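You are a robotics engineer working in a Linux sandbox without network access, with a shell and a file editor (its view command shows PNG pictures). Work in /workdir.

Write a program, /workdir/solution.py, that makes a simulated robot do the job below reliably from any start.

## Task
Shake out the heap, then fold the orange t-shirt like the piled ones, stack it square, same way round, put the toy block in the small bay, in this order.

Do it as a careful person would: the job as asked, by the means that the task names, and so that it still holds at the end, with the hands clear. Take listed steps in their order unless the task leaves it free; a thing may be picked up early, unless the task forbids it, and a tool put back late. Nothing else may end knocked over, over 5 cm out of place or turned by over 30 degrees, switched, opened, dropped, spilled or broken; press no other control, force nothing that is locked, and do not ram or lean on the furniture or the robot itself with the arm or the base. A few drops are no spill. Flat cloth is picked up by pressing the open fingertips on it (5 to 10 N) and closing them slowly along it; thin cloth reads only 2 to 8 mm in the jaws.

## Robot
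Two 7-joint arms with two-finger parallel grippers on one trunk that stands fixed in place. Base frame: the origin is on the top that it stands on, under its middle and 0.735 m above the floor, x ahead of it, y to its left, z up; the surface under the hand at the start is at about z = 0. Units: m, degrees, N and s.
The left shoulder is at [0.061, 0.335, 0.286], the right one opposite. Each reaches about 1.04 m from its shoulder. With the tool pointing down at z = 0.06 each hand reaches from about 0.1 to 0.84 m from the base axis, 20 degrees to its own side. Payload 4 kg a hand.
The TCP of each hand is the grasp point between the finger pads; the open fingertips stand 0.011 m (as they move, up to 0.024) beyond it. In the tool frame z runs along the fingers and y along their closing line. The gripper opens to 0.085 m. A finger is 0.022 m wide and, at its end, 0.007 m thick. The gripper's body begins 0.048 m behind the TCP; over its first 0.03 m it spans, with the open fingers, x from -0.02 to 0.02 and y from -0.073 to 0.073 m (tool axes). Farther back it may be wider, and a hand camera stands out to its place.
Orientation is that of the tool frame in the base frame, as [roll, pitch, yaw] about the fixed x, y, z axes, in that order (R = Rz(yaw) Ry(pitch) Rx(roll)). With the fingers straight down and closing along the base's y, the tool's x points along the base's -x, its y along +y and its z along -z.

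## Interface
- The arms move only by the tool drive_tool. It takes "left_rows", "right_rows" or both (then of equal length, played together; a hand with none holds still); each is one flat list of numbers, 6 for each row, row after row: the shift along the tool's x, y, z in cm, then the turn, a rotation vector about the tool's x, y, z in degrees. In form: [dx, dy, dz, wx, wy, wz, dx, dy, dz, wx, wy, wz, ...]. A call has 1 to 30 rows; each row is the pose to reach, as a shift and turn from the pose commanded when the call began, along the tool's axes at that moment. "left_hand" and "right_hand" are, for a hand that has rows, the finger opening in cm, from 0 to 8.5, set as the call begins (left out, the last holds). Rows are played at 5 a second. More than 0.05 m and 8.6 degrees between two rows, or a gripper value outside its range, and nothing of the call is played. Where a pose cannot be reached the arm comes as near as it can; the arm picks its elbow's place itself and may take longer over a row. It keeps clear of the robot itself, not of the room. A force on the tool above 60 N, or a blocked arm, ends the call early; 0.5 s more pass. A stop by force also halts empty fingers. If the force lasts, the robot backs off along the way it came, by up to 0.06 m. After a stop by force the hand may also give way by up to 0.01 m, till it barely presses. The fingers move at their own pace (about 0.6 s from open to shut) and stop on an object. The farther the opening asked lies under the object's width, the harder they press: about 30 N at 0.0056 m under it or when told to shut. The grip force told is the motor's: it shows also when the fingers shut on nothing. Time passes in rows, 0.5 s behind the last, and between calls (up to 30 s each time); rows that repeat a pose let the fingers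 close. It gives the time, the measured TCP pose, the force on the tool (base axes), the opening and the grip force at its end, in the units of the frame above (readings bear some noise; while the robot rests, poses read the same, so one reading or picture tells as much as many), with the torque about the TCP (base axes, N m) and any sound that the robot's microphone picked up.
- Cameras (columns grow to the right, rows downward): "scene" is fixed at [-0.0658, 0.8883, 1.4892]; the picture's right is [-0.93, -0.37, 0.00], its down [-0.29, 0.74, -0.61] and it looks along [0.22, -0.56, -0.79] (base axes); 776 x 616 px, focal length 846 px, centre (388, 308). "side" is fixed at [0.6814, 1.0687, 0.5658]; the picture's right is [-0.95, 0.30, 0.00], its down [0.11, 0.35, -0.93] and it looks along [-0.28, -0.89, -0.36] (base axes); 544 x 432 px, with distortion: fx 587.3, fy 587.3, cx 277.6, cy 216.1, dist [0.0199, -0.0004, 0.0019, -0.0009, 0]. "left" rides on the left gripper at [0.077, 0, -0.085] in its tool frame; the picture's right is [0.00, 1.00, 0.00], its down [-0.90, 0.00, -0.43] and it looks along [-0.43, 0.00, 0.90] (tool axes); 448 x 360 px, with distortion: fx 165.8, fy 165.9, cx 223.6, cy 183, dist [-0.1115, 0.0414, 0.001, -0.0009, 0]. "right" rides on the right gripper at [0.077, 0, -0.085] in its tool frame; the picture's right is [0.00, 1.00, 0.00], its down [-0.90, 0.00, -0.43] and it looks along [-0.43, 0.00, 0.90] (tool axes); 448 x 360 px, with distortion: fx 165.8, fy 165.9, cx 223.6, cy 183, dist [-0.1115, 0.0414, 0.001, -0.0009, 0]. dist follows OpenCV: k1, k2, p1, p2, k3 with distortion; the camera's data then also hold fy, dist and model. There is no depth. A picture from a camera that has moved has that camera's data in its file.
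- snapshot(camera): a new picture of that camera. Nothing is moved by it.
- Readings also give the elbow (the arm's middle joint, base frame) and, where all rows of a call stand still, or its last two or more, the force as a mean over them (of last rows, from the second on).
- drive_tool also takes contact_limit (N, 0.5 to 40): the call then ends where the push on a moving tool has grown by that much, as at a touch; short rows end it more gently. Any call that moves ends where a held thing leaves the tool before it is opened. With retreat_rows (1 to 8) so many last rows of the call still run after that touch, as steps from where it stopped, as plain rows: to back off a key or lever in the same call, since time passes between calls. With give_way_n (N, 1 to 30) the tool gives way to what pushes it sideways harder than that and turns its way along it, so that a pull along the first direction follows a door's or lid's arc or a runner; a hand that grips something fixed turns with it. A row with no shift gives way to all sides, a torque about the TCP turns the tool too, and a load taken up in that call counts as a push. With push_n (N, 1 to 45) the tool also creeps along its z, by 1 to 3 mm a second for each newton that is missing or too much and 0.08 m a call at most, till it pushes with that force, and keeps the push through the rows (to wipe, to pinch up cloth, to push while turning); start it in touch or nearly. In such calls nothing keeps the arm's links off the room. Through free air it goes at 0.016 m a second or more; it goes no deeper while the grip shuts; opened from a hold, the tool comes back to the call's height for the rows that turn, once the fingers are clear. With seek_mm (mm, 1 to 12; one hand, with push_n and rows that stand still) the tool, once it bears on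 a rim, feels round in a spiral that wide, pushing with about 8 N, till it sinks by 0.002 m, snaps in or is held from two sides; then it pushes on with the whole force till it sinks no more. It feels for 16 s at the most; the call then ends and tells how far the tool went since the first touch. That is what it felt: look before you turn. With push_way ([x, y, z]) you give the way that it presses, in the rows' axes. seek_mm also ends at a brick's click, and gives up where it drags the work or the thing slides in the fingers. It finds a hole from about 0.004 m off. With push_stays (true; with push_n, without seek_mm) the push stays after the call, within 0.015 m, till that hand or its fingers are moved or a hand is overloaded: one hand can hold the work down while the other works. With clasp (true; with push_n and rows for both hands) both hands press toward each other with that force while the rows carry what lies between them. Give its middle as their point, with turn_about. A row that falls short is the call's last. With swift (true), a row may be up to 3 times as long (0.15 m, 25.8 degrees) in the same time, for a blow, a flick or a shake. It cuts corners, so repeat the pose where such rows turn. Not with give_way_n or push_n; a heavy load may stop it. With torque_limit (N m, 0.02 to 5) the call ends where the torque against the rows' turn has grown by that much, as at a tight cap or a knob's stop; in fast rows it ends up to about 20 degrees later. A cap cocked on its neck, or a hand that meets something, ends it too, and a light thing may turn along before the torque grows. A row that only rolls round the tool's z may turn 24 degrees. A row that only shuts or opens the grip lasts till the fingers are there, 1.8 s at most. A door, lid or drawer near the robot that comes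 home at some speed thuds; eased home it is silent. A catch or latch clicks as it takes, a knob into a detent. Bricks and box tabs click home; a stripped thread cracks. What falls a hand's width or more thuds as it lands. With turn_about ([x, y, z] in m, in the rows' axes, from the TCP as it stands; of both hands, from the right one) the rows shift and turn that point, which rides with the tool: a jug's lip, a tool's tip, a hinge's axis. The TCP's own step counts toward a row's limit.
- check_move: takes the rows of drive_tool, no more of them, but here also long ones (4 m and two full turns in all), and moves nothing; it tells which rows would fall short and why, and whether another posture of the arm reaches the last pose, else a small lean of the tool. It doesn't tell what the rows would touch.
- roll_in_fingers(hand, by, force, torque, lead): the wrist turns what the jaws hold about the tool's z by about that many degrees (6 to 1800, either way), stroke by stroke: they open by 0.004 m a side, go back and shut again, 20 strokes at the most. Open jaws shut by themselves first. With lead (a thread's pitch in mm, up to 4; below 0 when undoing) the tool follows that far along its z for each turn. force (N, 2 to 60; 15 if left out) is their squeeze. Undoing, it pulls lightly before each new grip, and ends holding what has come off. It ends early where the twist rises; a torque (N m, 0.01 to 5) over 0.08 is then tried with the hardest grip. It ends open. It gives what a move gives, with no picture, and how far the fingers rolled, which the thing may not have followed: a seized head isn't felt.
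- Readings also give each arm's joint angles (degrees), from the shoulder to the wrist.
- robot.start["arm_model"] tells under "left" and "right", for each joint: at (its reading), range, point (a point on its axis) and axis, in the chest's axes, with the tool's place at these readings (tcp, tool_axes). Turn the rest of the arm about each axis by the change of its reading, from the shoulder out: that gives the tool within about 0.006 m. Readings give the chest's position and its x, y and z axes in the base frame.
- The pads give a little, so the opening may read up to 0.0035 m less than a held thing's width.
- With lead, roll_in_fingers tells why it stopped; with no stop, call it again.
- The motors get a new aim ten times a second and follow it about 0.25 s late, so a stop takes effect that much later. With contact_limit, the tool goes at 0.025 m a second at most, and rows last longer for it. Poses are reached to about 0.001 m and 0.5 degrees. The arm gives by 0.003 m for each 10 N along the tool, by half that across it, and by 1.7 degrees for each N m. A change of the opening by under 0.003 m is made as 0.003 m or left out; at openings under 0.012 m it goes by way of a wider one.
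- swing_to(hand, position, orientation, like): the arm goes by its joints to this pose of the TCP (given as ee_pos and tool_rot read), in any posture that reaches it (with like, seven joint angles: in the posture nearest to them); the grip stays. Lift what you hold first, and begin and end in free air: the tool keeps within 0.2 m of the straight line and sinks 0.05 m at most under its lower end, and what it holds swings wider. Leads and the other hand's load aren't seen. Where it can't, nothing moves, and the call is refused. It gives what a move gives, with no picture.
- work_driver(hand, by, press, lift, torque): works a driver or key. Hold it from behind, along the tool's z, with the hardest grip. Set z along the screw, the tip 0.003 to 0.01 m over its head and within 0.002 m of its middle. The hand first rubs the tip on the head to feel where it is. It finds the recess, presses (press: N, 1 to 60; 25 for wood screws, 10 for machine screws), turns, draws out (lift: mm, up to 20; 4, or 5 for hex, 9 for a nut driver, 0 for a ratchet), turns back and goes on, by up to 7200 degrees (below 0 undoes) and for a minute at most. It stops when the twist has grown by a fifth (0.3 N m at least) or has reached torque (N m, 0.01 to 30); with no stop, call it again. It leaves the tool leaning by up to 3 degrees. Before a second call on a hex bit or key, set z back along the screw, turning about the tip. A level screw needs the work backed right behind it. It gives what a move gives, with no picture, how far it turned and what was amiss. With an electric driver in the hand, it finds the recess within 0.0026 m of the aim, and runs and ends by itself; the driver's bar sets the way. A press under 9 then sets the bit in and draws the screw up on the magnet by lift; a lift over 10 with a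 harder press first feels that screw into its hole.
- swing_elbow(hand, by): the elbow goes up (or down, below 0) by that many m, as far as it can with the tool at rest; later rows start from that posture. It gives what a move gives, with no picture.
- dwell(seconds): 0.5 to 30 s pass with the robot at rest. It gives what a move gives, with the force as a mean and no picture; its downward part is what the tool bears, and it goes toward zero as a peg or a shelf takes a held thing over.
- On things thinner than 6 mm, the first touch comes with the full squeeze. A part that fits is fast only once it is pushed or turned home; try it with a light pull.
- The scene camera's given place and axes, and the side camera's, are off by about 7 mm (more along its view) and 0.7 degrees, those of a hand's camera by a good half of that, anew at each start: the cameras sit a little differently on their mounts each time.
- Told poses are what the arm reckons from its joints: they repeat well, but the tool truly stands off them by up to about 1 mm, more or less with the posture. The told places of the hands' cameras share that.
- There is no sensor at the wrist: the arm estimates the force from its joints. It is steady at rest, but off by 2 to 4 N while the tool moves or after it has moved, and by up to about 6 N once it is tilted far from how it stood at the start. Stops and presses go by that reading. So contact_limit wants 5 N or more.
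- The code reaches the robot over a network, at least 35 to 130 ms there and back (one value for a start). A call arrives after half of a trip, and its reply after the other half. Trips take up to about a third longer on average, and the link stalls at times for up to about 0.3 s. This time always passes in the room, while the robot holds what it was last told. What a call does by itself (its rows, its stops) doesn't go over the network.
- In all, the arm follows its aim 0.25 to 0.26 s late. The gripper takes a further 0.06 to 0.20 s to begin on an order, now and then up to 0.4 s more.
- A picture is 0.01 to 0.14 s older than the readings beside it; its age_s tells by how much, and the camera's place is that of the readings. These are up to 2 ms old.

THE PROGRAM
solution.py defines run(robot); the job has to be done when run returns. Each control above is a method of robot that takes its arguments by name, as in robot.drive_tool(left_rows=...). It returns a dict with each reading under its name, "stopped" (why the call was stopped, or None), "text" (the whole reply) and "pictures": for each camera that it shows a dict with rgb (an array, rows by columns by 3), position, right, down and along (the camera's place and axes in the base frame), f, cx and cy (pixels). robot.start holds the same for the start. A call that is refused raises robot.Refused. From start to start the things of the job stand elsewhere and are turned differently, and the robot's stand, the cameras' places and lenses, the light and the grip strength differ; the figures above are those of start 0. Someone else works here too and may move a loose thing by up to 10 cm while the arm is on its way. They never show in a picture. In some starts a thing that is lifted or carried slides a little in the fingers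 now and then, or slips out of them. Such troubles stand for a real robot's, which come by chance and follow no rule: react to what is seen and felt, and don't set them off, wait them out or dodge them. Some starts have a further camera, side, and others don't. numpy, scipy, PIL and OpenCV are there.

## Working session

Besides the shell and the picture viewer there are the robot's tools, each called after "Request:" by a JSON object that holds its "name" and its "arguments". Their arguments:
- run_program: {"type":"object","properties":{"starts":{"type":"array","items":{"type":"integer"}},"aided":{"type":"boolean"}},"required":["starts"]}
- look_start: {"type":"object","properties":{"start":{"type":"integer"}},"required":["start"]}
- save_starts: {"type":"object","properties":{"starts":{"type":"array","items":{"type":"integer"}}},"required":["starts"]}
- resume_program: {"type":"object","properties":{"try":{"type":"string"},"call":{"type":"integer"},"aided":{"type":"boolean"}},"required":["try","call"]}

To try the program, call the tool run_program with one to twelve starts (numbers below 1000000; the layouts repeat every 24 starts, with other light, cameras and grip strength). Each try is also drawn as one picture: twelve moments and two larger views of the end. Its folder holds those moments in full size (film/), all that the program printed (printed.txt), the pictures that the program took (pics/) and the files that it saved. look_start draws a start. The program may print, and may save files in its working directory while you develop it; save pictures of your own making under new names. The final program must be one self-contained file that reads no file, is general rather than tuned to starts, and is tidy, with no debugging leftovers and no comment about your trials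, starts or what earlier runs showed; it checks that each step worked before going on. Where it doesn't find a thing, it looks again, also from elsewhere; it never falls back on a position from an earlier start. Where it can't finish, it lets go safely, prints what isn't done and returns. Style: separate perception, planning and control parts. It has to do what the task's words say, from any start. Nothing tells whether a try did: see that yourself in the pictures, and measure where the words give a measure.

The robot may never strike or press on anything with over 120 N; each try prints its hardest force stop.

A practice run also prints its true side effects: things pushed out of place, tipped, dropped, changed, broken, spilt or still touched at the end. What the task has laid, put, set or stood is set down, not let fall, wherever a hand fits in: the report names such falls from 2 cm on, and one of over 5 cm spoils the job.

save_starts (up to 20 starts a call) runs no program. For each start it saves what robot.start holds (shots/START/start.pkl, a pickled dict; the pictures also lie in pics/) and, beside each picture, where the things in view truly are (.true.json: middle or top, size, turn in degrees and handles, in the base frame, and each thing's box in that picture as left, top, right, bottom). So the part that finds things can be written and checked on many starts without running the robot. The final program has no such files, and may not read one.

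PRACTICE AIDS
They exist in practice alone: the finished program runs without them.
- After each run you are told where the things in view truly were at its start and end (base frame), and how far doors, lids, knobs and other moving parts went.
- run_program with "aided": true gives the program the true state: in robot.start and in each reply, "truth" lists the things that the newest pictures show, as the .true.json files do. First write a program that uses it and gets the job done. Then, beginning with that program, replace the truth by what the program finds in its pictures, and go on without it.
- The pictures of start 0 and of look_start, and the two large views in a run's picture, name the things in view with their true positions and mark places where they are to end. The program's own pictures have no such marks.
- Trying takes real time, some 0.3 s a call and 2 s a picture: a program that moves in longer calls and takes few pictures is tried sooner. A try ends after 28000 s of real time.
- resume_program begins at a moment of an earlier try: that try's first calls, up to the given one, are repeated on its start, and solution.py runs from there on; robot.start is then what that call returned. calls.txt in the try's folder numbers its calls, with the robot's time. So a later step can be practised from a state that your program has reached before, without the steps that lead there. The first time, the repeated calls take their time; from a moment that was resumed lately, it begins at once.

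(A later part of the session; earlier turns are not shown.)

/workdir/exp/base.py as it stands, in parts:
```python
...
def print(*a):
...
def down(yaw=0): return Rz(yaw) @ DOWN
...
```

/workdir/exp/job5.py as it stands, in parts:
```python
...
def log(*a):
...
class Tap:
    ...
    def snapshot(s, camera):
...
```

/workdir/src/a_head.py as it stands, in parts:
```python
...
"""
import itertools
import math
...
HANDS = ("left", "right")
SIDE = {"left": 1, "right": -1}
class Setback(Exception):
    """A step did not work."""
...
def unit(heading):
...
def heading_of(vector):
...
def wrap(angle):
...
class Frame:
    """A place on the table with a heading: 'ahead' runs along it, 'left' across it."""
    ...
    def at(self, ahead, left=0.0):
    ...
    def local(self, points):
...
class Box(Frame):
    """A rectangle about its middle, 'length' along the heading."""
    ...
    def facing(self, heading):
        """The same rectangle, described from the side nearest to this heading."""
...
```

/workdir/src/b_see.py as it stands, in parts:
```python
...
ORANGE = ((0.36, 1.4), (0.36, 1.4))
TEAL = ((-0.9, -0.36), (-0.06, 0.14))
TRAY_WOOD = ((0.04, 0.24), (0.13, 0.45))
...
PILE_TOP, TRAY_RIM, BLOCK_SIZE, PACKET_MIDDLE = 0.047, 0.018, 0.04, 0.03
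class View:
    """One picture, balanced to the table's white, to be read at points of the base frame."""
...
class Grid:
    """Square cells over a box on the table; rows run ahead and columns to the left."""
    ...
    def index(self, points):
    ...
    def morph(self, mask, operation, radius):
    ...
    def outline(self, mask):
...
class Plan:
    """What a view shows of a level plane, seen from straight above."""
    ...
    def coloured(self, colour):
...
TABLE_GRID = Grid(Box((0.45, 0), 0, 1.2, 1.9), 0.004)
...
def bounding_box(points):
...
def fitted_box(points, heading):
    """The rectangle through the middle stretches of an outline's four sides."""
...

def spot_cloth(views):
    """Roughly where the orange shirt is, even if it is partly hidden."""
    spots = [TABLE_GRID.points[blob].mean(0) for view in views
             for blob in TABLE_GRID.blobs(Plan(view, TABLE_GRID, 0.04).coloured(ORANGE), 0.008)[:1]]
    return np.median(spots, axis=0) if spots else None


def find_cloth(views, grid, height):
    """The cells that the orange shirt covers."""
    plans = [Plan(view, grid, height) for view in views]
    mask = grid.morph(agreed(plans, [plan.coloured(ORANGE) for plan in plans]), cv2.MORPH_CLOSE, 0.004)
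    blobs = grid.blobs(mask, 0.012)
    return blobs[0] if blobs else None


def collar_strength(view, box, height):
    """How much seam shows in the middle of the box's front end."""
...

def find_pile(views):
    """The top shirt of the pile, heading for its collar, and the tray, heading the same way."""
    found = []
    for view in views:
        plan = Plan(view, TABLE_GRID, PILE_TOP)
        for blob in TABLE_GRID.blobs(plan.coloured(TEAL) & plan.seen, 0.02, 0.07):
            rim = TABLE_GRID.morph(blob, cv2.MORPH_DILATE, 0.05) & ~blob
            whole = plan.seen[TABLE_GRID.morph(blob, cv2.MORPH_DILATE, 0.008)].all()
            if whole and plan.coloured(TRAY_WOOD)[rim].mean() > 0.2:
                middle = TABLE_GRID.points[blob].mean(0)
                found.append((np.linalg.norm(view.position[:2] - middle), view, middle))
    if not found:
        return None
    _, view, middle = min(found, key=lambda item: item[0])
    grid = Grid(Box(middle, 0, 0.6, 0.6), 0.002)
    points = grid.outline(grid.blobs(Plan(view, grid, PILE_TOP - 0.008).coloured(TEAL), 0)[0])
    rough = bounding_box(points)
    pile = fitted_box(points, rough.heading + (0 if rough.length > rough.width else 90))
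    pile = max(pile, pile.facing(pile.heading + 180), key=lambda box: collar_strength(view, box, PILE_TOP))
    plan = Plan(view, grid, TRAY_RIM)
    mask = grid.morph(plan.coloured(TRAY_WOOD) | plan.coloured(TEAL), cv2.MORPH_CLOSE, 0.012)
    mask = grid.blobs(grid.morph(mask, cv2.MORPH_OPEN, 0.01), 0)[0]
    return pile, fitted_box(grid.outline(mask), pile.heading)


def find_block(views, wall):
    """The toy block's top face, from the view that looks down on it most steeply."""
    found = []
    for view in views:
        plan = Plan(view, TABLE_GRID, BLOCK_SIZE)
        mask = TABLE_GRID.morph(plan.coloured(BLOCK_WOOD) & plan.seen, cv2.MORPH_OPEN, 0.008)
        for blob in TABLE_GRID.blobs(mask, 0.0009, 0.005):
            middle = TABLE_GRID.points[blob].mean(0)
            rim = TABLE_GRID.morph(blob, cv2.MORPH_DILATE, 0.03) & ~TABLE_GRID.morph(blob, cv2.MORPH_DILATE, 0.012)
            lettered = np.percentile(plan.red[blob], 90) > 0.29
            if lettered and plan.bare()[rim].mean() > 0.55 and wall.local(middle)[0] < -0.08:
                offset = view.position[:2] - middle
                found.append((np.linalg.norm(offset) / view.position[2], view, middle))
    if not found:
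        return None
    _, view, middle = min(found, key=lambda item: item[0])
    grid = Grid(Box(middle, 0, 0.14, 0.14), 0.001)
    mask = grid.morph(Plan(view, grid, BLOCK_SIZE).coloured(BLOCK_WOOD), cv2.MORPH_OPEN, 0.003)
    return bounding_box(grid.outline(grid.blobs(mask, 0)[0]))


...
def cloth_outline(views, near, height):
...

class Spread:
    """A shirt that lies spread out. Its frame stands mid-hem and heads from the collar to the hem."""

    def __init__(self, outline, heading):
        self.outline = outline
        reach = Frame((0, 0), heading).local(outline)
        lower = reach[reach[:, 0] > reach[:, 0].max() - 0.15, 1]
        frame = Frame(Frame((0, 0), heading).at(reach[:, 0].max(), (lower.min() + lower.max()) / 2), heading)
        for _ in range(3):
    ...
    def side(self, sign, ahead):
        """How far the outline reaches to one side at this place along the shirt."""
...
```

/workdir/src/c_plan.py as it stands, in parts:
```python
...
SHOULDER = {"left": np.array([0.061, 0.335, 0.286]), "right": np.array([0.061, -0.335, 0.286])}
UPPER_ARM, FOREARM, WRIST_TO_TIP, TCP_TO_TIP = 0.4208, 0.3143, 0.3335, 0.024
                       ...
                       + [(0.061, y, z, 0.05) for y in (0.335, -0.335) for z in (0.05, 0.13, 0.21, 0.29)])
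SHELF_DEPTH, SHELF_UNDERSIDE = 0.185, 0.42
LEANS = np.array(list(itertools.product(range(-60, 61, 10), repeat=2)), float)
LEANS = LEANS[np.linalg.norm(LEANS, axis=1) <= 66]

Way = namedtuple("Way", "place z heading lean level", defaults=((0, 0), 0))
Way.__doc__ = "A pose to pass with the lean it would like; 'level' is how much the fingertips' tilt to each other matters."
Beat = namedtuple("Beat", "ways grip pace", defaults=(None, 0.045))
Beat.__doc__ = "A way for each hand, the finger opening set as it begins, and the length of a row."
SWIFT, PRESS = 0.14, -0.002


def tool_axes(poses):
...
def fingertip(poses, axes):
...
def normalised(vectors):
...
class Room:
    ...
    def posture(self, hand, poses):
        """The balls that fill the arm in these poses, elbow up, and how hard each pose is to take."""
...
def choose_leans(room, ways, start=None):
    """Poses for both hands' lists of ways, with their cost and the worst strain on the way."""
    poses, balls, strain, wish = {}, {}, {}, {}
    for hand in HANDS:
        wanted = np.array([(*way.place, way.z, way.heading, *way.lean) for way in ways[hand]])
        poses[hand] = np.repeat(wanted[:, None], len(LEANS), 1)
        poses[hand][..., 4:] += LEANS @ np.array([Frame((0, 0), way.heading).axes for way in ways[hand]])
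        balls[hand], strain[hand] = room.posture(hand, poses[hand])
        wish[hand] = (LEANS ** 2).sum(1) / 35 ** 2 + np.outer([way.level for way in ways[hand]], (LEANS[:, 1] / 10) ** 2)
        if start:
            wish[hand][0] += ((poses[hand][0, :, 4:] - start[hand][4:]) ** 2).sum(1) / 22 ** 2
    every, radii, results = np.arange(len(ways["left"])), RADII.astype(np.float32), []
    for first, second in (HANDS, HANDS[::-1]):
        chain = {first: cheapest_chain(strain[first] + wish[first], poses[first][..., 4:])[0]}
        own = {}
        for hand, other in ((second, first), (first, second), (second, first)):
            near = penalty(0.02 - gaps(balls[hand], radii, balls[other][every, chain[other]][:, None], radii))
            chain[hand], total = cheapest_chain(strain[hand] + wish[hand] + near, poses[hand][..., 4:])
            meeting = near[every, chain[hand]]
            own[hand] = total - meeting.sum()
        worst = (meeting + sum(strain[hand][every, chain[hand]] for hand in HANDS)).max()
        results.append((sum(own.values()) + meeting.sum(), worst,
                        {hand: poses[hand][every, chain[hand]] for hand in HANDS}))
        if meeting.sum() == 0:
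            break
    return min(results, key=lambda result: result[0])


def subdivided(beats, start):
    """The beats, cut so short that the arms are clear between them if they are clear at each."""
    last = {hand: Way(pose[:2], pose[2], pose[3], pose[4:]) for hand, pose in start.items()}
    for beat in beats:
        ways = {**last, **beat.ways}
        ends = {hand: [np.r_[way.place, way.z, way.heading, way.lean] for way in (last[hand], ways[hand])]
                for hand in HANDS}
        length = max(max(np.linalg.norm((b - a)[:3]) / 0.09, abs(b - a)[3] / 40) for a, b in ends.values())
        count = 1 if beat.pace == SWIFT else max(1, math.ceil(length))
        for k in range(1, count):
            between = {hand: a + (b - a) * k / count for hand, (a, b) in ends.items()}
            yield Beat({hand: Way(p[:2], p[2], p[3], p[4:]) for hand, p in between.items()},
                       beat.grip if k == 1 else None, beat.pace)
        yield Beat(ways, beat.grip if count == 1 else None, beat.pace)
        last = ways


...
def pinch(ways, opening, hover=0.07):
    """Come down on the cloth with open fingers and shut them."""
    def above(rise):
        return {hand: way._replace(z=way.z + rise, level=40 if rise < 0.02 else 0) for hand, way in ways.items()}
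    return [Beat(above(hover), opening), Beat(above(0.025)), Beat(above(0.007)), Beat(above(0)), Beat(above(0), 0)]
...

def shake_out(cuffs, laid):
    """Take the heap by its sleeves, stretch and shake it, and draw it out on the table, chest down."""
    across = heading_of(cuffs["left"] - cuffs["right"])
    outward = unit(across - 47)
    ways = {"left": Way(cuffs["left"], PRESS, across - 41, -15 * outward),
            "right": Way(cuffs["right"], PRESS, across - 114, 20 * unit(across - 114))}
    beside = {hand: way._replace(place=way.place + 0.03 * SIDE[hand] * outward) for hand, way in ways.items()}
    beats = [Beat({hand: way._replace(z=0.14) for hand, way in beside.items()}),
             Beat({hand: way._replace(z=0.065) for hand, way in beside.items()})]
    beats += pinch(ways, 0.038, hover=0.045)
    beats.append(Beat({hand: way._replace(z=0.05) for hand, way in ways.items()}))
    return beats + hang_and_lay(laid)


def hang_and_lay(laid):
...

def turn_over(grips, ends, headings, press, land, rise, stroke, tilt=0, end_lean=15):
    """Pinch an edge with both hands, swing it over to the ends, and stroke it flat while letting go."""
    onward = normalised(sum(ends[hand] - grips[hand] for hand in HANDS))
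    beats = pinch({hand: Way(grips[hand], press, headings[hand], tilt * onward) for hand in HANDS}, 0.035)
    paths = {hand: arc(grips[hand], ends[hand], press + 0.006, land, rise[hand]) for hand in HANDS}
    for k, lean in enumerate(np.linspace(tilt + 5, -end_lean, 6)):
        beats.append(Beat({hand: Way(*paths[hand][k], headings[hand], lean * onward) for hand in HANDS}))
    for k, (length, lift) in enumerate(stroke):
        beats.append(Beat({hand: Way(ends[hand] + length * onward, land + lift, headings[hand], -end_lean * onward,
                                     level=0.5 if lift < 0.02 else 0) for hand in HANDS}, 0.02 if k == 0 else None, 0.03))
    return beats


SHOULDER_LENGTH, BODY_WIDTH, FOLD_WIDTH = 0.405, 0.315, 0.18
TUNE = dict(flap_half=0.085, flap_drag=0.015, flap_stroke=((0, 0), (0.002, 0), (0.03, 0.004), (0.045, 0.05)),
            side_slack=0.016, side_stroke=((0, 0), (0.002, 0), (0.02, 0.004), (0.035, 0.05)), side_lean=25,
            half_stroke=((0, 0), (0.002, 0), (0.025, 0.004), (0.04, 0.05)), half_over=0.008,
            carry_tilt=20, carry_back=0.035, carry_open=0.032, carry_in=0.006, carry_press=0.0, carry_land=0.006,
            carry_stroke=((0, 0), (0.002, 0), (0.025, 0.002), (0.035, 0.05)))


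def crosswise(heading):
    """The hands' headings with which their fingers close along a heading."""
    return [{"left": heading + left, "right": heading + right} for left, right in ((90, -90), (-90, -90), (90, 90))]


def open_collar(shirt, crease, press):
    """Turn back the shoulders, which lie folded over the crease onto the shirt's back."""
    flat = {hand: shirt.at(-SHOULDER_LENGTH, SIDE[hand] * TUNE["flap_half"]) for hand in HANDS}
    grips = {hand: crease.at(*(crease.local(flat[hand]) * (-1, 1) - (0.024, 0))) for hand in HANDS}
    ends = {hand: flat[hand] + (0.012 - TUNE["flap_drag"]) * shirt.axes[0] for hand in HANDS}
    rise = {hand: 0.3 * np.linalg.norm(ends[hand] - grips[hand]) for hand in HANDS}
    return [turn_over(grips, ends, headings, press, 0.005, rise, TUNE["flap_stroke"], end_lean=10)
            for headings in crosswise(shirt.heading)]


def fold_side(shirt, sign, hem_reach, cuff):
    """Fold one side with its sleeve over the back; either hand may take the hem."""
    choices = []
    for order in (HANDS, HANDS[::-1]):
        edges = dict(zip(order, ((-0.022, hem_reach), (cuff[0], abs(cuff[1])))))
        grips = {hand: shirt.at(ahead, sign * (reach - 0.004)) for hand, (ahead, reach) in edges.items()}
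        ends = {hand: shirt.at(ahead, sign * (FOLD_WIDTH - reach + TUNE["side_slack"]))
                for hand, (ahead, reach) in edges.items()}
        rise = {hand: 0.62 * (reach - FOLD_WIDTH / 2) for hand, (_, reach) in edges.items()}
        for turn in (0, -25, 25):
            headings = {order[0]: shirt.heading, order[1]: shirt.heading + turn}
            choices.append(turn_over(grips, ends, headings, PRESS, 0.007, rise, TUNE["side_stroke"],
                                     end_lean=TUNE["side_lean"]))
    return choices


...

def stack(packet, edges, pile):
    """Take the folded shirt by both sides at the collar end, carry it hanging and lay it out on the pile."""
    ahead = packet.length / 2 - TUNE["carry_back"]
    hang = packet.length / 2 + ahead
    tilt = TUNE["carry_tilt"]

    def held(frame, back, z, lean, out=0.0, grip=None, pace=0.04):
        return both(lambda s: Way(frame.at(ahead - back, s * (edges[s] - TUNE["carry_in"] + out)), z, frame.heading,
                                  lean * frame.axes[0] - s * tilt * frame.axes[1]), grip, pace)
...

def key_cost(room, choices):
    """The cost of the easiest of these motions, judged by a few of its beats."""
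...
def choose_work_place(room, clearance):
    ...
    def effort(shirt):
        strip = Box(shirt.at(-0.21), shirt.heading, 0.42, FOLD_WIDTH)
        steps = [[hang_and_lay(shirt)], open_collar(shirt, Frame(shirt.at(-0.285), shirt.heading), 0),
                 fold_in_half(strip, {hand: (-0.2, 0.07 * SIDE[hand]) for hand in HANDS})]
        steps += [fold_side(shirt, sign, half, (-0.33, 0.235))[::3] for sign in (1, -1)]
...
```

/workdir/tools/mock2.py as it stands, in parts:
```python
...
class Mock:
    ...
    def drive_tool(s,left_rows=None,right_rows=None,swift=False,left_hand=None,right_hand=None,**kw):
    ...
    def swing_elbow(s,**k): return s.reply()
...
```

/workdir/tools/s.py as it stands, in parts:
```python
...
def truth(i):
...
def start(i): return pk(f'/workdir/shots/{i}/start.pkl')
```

View /workdir/out/a.png

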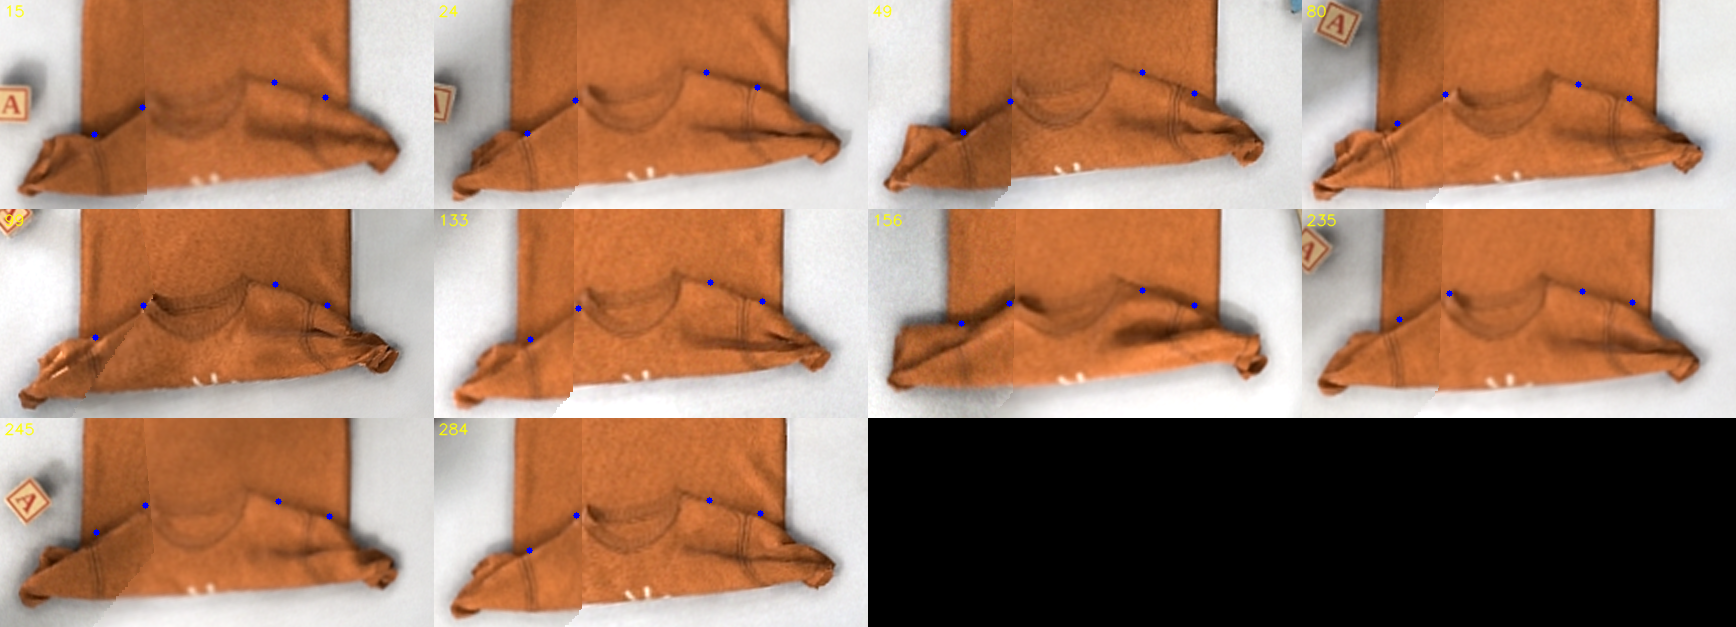

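```bash
cd /workdir && cp -r src src_009 && python - <<'E'
import re
p='src/b_see.py'; s=open(p).read()
a=s.index('def spot_cloth'); b=s.index('def find_cloth')
s=s[:a]+'''def spot(views, colour):
    """Roughly where the cloth of this colour is, even if it is partly hidden."""
    spots = [TABLE_GRID.points[blob].mean(0) for view in views
             for blob in TABLE_GRID.blobs(Plan(view, TABLE_GRID, 0.04).coloured(colour), 0.008)[:1]]
    return np.median(spots, axis=0) if spots else None


'''+s[b:]
a=s.index('def find_pile'); b=s.index('def find_block')
s=s[:a]+'''def find_pile(view):
    """The top shirt of the pile, heading for its collar, if the view shows all of it."""
    plan = Plan(view, TABLE_GRID, PILE_TOP)
    for blob in TABLE_GRID.blobs(plan.coloured(TEAL) & plan.seen, 0.02, 0.07):
        rim = TABLE_GRID.morph(blob, cv2.MORPH_DILATE, 0.05) & ~blob
        if plan.seen[rim].all() and plan.coloured(TRAY_WOOD)[rim].mean() > 0.2:
            grid = Grid(Box(TABLE_GRID.points[blob].mean(0), 0, 0.4, 0.4), 0.002)
            points = grid.outline(grid.blobs(Plan(view, grid, PILE_TOP - 0.008).coloured(TEAL), 0)[0])
            rough = bounding_box(points)
            pile = fitted_box(points, rough.heading + (0 if rough.length > rough.width else 90))
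            return max(pile, pile.facing(pile.heading + 180), key=lambda box: collar_strength(view, box, PILE_TOP))
    return None


def find_tray(view, pile):
    """The tray that the pile lies in, heading for its small bay."""
    grid = Grid(Box(pile.origin, pile.heading, 0.56, 0.4), 0.002)
    plan = Plan(view, grid, TRAY_RIM)
    mask = grid.morph(plan.coloured(TRAY_WOOD) | plan.coloured(TEAL) | plan.coloured(ORANGE), cv2.MORPH_CLOSE, 0.012)
    blobs = grid.blobs(grid.morph(mask, cv2.MORPH_OPEN, 0.01), 0.05)
    if not blobs:
        raise Setback("the tray is not in sight")
    tray = fitted_box(grid.outline(blobs[0]), pile.heading)
    return tray.facing(heading_of(tray.origin - pile.origin))


'''+s[b:]
a=s.index('class Spread')
s=s[:a]+'''def tip_of(outline, near, heading):
    """The point of an outline, near a place, that sticks out farthest along a heading."""
    points = outline[np.linalg.norm(outline - near, axis=1) < 0.03]
    if not len(points):
        raise Setback("a sleeve is not where it was")
    reach = points @ unit(heading)
    return points[reach > reach.max() - 0.003].mean(0)


def find_sleeves(views, near, heading):
    """The two corners that stick out of the heap farthest from each other, each seen from its own side."""
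    hull = cv2.convexHull(cloth_outline(views.values(), near, 0.005).astype(np.float32))[:, 0]
    spans = np.linalg.norm(hull[:, None] - hull, axis=2)
    left = max(np.unravel_index(spans.argmax(), spans.shape), key=lambda k: hull[k] @ unit(heading + 90))
    far = hull[spans[left] > spans.max() - 0.015]
    across = heading_of(hull[left] - far.mean(0))
    corners = {"left": (hull[left], across), "right": (far[(far @ unit(across + 90)).argmax()], across + 153)}
    return {hand: tip_of(cloth_outline([views[hand]], near, 0.003), *corners[hand]) for hand in HANDS}


def flap_edge(view, crease, left):
    """Where the shoulder seam of a flap that lies folded over a crease shows as a dark line, if it does."""
    grid = Grid(Box(crease.at(0.09, left), crease.heading, 0.2, 0.07), 0.001)
    light = np.log(Plan(view, grid, 0.005).light)
    dark = np.clip(cv2.GaussianBlur(light, (0, 0), 6) - cv2.GaussianBlur(light, (0, 0), 1.2), -0.06, 0.06)
    depth, slope, across = np.meshgrid(np.arange(0.055, 0.13, 0.001), np.arange(0.15, 0.75, 0.05),
                                       np.linspace(-0.03, 0.03, 31), indexing="ij")
    lines = crease.origin + np.stack([depth - slope * across * np.sign(left), left + across], -1) @ crease.axes
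    darkness = dark[grid.index(lines)].mean(2).max(1)
    return crease.at(depth[darkness.argmax(), 0, 0], left) if darkness.max() > 0.03 else None


def end_of(outline, box, end, left):
    """How far an outline reaches towards one end of a box, at a place across it."""
    ahead, across = box.local(outline).T
    near = ahead[abs(across - left) < 0.008] * end
    if not len(near):
        raise Setback("the shirt is out of shape")
    return near.max()


'''+s[a:]
open(p,'w').write(s)

p='src/c_plan.py'; s=open(p).read()
s=s.replace('''Way = namedtuple("Way", "place z heading lean level", defaults=((0, 0), 0))
Way.__doc__ = "A pose to pass with the lean it would like; 'level' is how much the fingertips' tilt to each other matters."
''','''Way = namedtuple("Way", "place z heading lean firm", defaults=((0, 0), (0, 0)))
Way.__doc__ = "A pose to pass, the lean it would like, and how firm that wish is across and along the closing line."
''')
s=s.replace('''SWIFT, PRESS = 0.14, -0.002
''','''SWIFT, FEEL, PRESS = 0.14, 0.008, -0.002
LEVEL, RIGID = (0, 40), (200, 200)
''')
s=s.replace('''np.outer([way.level for way in ways[hand]], (LEANS[:, 1] / 10) ** 2)''','''np.array([way.firm for way in ways[hand]]) @ (LEANS.T / 10) ** 2''')
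s=s.replace('''            yield Beat({hand: Way(p[:2], p[2], p[3], p[4:]) for hand, p in between.items()},
                       beat.grip if k == 1 else None, beat.pace)''','''            yield Beat({hand: Way(p[:2], p[2], p[3], p[4:], min(last[hand].firm, ways[hand].firm))
                        for hand, p in between.items()}, beat.grip if k == 1 else None, beat.pace)''')
s=s.replace("level=40 if rise < 0.02 else 0)","firm=LEVEL if rise < 0.02 else (0, 0))")
s=s.replace("level=0.5 if lift < 0.02 else 0)","(0, 0.5 if lift < 0.02 else 0))")
s=s.replace('''def shake_out(cuffs, laid):
    """Take the heap by its sleeves, stretch and shake it, and draw it out on the table, chest down."""
    across = heading_of(cuffs["left"] - cuffs["right"])
    outward = unit(across - 47)
    ways = {"left": Way(cuffs["left"], PRESS, across - 41, -15 * outward),
            "right": Way(cuffs["right"], PRESS, across - 114, 20 * unit(across - 114))}
''','''def camera_over(hand, place, heading, height):
    """One camera straight above a place, with its hand to one side or the other."""
    return [[Beat({hand: Way(place - (0.035 + 0.05 * height) * unit(turn), height, turn, -10 * unit(turn))}, 0.02)]
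            for turn in (heading + 90 * SIDE[hand], heading - 90 * SIDE[hand])]


def shake_out(corners, laid):
    """Take the heap by its sleeves, stretch and shake it, and draw it out on the table, chest down."""
    across = heading_of(corners["left"] - corners["right"]) + 2
    outward = unit(across - 47)
    ways = {"left": Way(Frame(corners["left"], across).at(-0.008, -0.015), PRESS, across - 41, -15 * outward),
            "right": Way(Frame(corners["right"], across).at(0.007, -0.022), PRESS, across - 114, 20 * unit(across - 114))}
''')
s=s.replace('''def turn_over(grips, ends, headings, press, land, rise, stroke, tilt=0, end_lean=15):''','''def turn_over(grips, ends, headings, press, land, rise, stroke, tilt=0, end_lean=15, opening=0.035):''')
s=s.replace("tilt * onward) for hand in HANDS}, 0.035)","tilt * onward) for hand in HANDS}, opening)")
a=s.index('SHOULDER_LENGTH, BODY'); b=s.index('def crosswise')
s=s[:a]+'''SHOULDER_LENGTH, BODY_WIDTH, FOLD_WIDTH = 0.405, 0.315, 0.18
TUNE = dict(flap_half=0.11, flap_drag=0.03, flap_press=0.006, flap_in=0.006,
            flap_stroke=((0, 0), (0.002, 0), (0.03, 0.004), (0.045, 0.05)),
            side_slack=0.016, side_stroke=((0, 0), (0.002, 0), (0.03, 0.012), (0.04, 0.05)), side_lean=20,
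            half_stroke=((0, 0), (0.002, 0), (0.025, 0.004), (0.04, 0.05)), half_over=0.008,
            carry_end=-1, carry_tilt=12, carry_half=0.064, carry_open=0.04, carry_bite=0.026, carry_press=0.001,
            carry_land=0.008, carry_lean=15, carry_stroke=((0, 0), (0.002, 0), (0.02, 0.008), (0.03, 0.05)))


'''+s[b:]
a=s.index('def open_collar'); b=s.index('def fold_side')
s=s[:a]+'''def open_collar(shirt, crease, seams):
    """Turn back the shoulders, which lie folded over the crease onto the shirt's back."""
    grips = {hand: seams[hand] - TUNE["flap_in"] * crease.axes[0] for hand in HANDS}
    ends = {hand: shirt.at(0.012 - SHOULDER_LENGTH - TUNE["flap_drag"],
                           shirt.local(crease.at(*crease.local(grips[hand]) * (-1, 1)))[1]) for hand in HANDS}
    rise = {hand: 0.3 * np.linalg.norm(ends[hand] - grips[hand]) for hand in HANDS}
    return [turn_over(grips, ends, headings, TUNE["flap_press"], 0.005, rise, TUNE["flap_stroke"], end_lean=10, opening=0.04)
            for headings in crosswise(shirt.heading)]


'''+s[b:]
a=s.index('def stack'); b=s.index('def key_cost')
s=s[:a]+'''def stack(packet, reaches, pile, base):
    """Take the folded shirt by one end, carry it hanging and draw it out on the pile."""
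    end, bite, opening = TUNE["carry_end"], TUNE["carry_bite"], TUNE["carry_open"]
    hang = packet.length - 0.005
    land = PILE_TOP + TUNE["carry_land"]

    def beats(headings):
        def held(frame, back, z, lean, grip=None, pace=0.04, firm=(0, 0)):
            return Beat({hand: Way(frame.at(end * (reaches[hand] - bite + opening / 2 - back), SIDE[hand] * TUNE["carry_half"]),
                                   z, headings[hand] + wrap(frame.heading - packet.heading), -end * lean * frame.axes[0], firm)
                         for hand in HANDS}, grip, pace)
        plan = pinch(held(packet, 0, base + TUNE["carry_press"], TUNE["carry_tilt"]).ways, opening)
        plan += [held(packet, 0.01, base + 0.04, 8), held(packet, 0.3 * hang, base + 0.55 * hang, 5),
                 held(packet, 0.7 * hang, base + hang, 0), held(packet, 0.7 * hang, PILE_TOP + hang + 0.04, 0),
                 held(pile, hang + 0.02, PILE_TOP + hang + 0.04, -10), held(pile, hang + 0.03, PILE_TOP + hang - 0.01, -10)]
        plan += [held(pile, back * hang, land + up * hang, TUNE["carry_lean"] * (1 - up), pace=0.03, firm=(0, 0.5 * (up < 0.2)))
                 for back, up in ((0.9, 0.8), (0.6, 0.62), (0.35, 0.38), (0.14, 0.16), (0.04, 0.04))]
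        return plan + [held(pile, 0.012 - length, land + lift, TUNE["carry_lean"], 0.025 if k == 0 else None, 0.03,
                            (0, 1 if lift < 0.02 else 0)) for k, (length, lift) in enumerate(TUNE["carry_stroke"])]
    return [beats(headings) for headings in crosswise(packet.heading)]


def bearing(hand, place):
    return heading_of(place - SHOULDER[hand][:2])


def block_hold(room, hand, places):
    """The cost, lean and headings of the easiest hold on the block that suits all these places."""
    holds = []
    for lean in (0, -12, 12, -24, 24, -36, 36):
        cost, headings = (lean / 20) ** 2, []
        for place in places:
            turns = wrap(place.heading - bearing(hand, place.origin) + np.arange(0, 360, 90))
            poses = np.array([[(*place.origin, z, heading, *lean * unit(heading)) for z in (BLOCK_GRIP, 0.08)]
                              for heading in turns + bearing(hand, place.origin)])
            costs = room.posture(hand, poses)[1].sum(1) + (turns / 120) ** 2
            cost += costs.min()
            headings.append(poses[costs.argmin(), 0, 3])
        holds.append((cost, lean, headings))
    return min(holds)


def move_block(hand, block, route, floor, lean, headings):
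    """Pick the block up, carry it low along a route and set it down on a floor at its end."""
    def held(place, z, heading, grip=None, pace=0.04):
        return Beat({hand: Way(place, BLOCK_GRIP + z, heading, lean * unit(heading), RIGID)}, grip, pace)
    first, last = headings
    return ([held(block.origin, 0.08, first, 0.075), held(block.origin, 0.04, first),
             held(block.origin, 0, first, pace=FEEL), held(block.origin, 0, first, 0), held(block.origin, 0.038, first)]
            + [held(place, 0.038, last) for place in route]
            + [held(route[-1], floor - 0.002, last, pace=FEEL), held(route[-1], floor, last, 0.054),
               held(route[-1], floor + 0.001, last), held(route[-1], 0.09, last)])


def stand_aside(room, hand):
    """Places where a hand that is not needed can wait."""
    across = max(room.wall.local(SHOULDER[hand])[1] + 0.2 * SIDE[hand], room.side_wall + 0.08)
    return [Way(room.wall.at(ahead, across), 0.25, room.wall.heading) for ahead in (-0.36, -0.26)]


'''+s[b:]
s=s.replace('''SHELF_DEPTH, SHELF_UNDERSIDE = 0.185, 0.42
''','''SHELF_DEPTH, SHELF_UNDERSIDE, BLOCK_GRIP, BAY_FLOOR, BAY_INSET = 0.185, 0.42, 0.016, 0.005, 0.041
''')
s=s.replace('''        steps = [[hang_and_lay(shirt)], open_collar(shirt, Frame(shirt.at(-0.285), shirt.heading), 0),
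''','''        seams = {hand: shirt.at(-0.195, 0.11 * SIDE[hand]) for hand in HANDS}
        steps = [[hang_and_lay(shirt)], open_collar(shirt, Frame(shirt.at(-0.285), shirt.heading), seams),
''')
open(p,'w').write(s)
E
cat > src/d_ctl.py <<'E'

# ----------------------------------------------------------------- control

class Arms:
    """Plays planned motions on the robot and keeps its latest readings."""

    ROWS_A_CALL = 14

    def __init__(self, robot):
        self.robot, self.reading = robot, robot.start
        self.pose, self.aim, self.holding = {}, {}, ()
        for hand in HANDS:
            heading = bearing(hand, self.measured(hand)[0][:2]) - SIDE[hand] * self.joints(hand)[6]
            self.pose[hand] = np.array([0, 0, 0, heading, 0, 0])
        self.adopt_measured()

    def measured(self, hand):
        return (np.array(self.reading[hand + "_ee_pos"], float),
                Rotation.from_euler("xyz", self.reading[hand + "_tool_rot"], degrees=True).as_matrix())

    def joints(self, hand):
        return self.reading[hand + "_joint angles"]

    def opening(self, hand):
        return self.reading[hand + "_grip_width"]

    def view(self, camera):
        return View(self.robot.snapshot(camera=camera)["pictures"][camera], self.opening(camera) if camera in HANDS else None)

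    def adopt_measured(self, hands=HANDS):
        """Go on from where the hands really are."""
        for hand in hands:
            tcp, axes = self.aim[hand] = self.measured(hand)
            lean = normalised(axes[:2, 2]) * math.degrees(math.acos(min(1, -axes[2, 2])))
            pose = np.r_[tcp + TCP_TO_TIP * axes[:, 2], self.pose[hand][3], lean]
            turn = tool_axes(pose).T @ axes
            pose[3] -= heading_of(turn[:2, 0])
            pose[2] -= fingertip(pose, axes)[2] - pose[2]
            self.pose[hand] = pose

    def raise_elbows(self):
        """The plans count on the elbows being up; on their own they drift sideways."""
        for hand in HANDS:
            tcp, axes = self.measured(hand)
            toward = normalised(tcp - (WRIST_TO_TIP - TCP_TO_TIP) * axes[:, 2] - SHOULDER[hand])
            across = normalised(np.cross((0, 0, 1), toward))
            elbow = np.array(self.reading[hand + "_elbow"]) - SHOULDER[hand]
            out, up = elbow @ across, elbow @ np.cross(toward, across)
            if abs(out) > 0.08 and self.pose[hand][2] > 0.03:
                rise = (math.hypot(out, up) - up) * np.linalg.norm(toward[:2])
                with contextlib.suppress(self.robot.Refused):
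                    self.reading = self.robot.swing_elbow(hand=hand, by=round(max(rise, 0.02), 3))
                    self.aim[hand] = self.measured(hand)

    def untangle(self):
        """Bring an arm whose shoulder or wrist has flipped over back into its usual posture."""
        for hand in HANDS:
            joints, (tcp, _) = self.joints(hand), self.measured(hand)
            if joints[1] < -12 or abs(joints[2]) > 130 or abs(joints[4]) > 100:
                turn = bearing(hand, tcp[:2])
                usual = [-SIDE[hand] * turn, 25, 0, 85, 0, 75, -SIDE[hand] * (self.pose[hand][3] - turn)]
                with contextlib.suppress(self.robot.Refused):
                    self.reading = self.robot.swing_to(hand=hand, position=tcp.tolist(), like=np.clip(usual, -170, 170).tolist(),
                                                       orientation=list(self.reading[hand + "_tool_rot"]))
                    self.adopt_measured([hand])

    def drive(self, paths, **options):
        """Pass these poses in one call, one a row. Only a call that feels its way may end early."""
        aims = {}
        for hand in HANDS:
            poses = np.array(paths[hand])
            axes = tool_axes(poses)
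            tcp = fingertip(poses, axes) - TCP_TO_TIP * axes[:, :, 2]
            origin, frame = self.aim[hand]
            turns = Rotation.from_matrix(frame.T @ axes).as_rotvec(degrees=True)
            options[hand + "_rows"] = np.c_[100 * (tcp - origin) @ frame, turns].round(4).ravel().tolist()
            aims[hand] = poses[-1], (tcp[-1], axes[-1])
        self.reading = self.robot.drive_tool(**options)
        for hand in HANDS:
            self.pose[hand], self.aim[hand] = aims[hand]
        astray = max(np.linalg.norm(self.measured(hand)[0] - self.aim[hand][0]) for hand in HANDS)
        if self.reading["stopped"] or astray > 0.015:
            self.adopt_measured()
            if "contact_limit" not in options or astray > 0.015:
                raise Setback(self.reading["stopped"] or "a hand fell short of its path")

    def rows(self, motion):
        paths = {hand: [self.pose[hand]] for hand in HANDS}
        for beat in motion:
            turn = 24 if beat.pace == SWIFT else 8
            changes = {hand: beat.ways[hand] - paths[hand][-1] for hand in HANDS}
            count = max(max(np.linalg.norm(change[:3]) / beat.pace, np.linalg.norm(change[3:]) * 1.15 / turn)
                        for change in changes.values())
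            count = max(1, math.ceil(count - 1e-6))
            for hand, change in changes.items():
                paths[hand] += [paths[hand][-1] + change * (k + 1) / count for k in range(count)]
        return {hand: path[1:] for hand, path in paths.items()}

    def set_grip(self, hands, opening, sink=0.0):
        paths = {hand: [self.pose[hand] - (0, 0, sink * (hand in hands), 0, 0, 0)] for hand in HANDS}
        self.drive(paths, **{hand + "_hand": 100 * opening for hand in hands})

    def empty(self, hands):
        return [hand for hand in hands if self.opening(hand) < 0.0005]

    def shut(self, hands, opening):
        """Shut the fingers; those that get nothing try again a little lower."""
        self.set_grip(hands, 0)
        for _ in range(2):
            missed = self.empty(hands)
            if missed and opening < 0.06:
                self.set_grip(missed, opening, sink=-0.008)
                self.set_grip(missed, opening, sink=0.0097)
                self.set_grip(missed, 0)
        if self.empty(hands):
            raise Setback("the fingers shut on nothing")
        self.holding = hands

    def play(self, motion, hands=HANDS):
        """Go through the beats in runs of the same grip and manner, watching what these hands hold."""
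        def manner(beat):
            return {"swift": True} if beat.pace == SWIFT else {"contact_limit": 8} if beat.pace == FEEL else {}
        runs, opening, flying = [], 0, False
        for beat in motion:
            if runs and beat.grip is None and runs[-1][0].grip != 0 and manner(beat) == manner(runs[-1][0]):
                runs[-1].append(beat)
            else:
                runs.append([beat])
        for run in runs:
            options = manner(run[0])
            if run[0].grip == 0:
                self.shut(hands, opening)
                continue
            if run[0].grip:
                opening, self.holding = run[0].grip, ()
                options.update({hand + "_hand": 100 * opening for hand in hands})
            paths = self.rows(run)
            count = len(paths["left"])
            for part in np.array_split(range(count), math.ceil(count / self.ROWS_A_CALL)):
                if not flying:
                    self.raise_elbows()
                self.drive({hand: [paths[hand][k] for k in part] for hand in HANDS}, **options)
                flying = "swift" in options
                if self.empty(self.holding):
                    raise Setback("what was held has slipped out of the fingers")

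    def let_go(self):
        """Set down whatever is still held, open the fingers and lift the hands clear."""
        def shift(heights, **beat):
            poses = {hand: np.r_[pose[:2], heights.get(hand, pose[2]), pose[3:]] for hand, pose in self.pose.items()}
            with contextlib.suppress(Setback, self.robot.Refused):
                self.play([Beat(poses, **beat)])
        held, self.holding = [hand for hand in self.holding if not self.empty([hand])], ()
        if held:
            shift({hand: min(self.pose[hand][2], 0.1) for hand in held})
            shift({hand: min(self.pose[hand][2], BLOCK_GRIP) for hand in held}, pace=FEEL)
        shift({}, grip=max(0.03, *(min(self.opening(hand) + 0.015, 0.08) for hand in HANDS)))
        shift({hand: max(self.pose[hand][2], 0.12) for hand in HANDS})
E
sed -i 's/^import itertools/import contextlib\nimport itertools/' src/a_head.py
grep -h -A2 "'left_hand': 0" runs/009_*/log.txt | grep ' w ' | awk '{for(i=1;i<=NF;i++) if($i=="w") print $(i+1)}' | sort -n | uniq -c | head -30; python - <<'E'
from tools.s import *
print([k for k in start(0).keys()])
print(truth(0).keys()); print(truth(0)['folded teal t-shirt']); print({k:v for k,v in truth(0).items() if 'tray' in k or 'bay' in k or 'block' in k})
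E
```

```text
     12 0.0
      1 0.0008
      1 0.0014
      1 0.0015
      5 0.0016
      1 0.0019
      9 0.002
      4 0.0021
      1 0.0022
      9 0.0023
     11 0.0024
      1 0.0025
      2 0.0027
      3 0.0028
     13 0.0029
      2 0.0031
     13 0.0032
      6 0.0036
      1 0.0038
      3 0.004
      1 0.0045
      1 0.0052
      1 0.0056
      1 0.0059
      1 0.0081
['stopped', 'text', 'time_s', 'left_ee_pos', 'left_tool_rot', 'left_contact_force', 'left_ft_torque', 'left_grip_width', 'left_gripper_force', 'left_joint angles', 'left_elbow', 'right_ee_pos', 'right_tool_rot', 'right_contact_force', 'right_ft_torque', 'right_grip_width', 'right_gripper_force', 'right_joint angles', 'right_elbow', 'chest position', 'chest axes', 'pictures', 'arm_model']
dict_keys(['orange t-shirt', 'toy block', 'small bay', 'folded teal t-shirt', 'folded blue t-shirt', 'memory tray'])
{'name': 'folded teal t-shirt', 'centre': [0.415, -0.418, 0.036], 'size': [0.189, 0.229, 0.021], 'yaw': -82.0, 'tilt': 0, 'foot_top_z': [0.026, 0.047], 'box': [-90, 63, 59, 179]}
{'toy block': {'name': 'toy block', 'centre': [0.347, 0.271, 0.02], 'size': [0.04, 0.04, 0.04], 'yaw': -72.0, 'tilt': 0, 'foot_top_z': [0.0, 0.04], 'box': [274, 90, 300, 114]}, 'small bay': {'name': 'small bay', 'top': [0.247, -0.442, 0.005], 'size': [0.238, 0.07], 'yaw': -83.0}, 'memory tray': {'name': 'memory tray', 'centre': [0.385, -0.425, 0.009], 'size': [0.25, 0.36, 0.018], 'yaw': -83.0, 'tilt': 0, 'foot_top_z': [0.0, 0.018], 'box': [-130, -37, 89, 192]}}
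```

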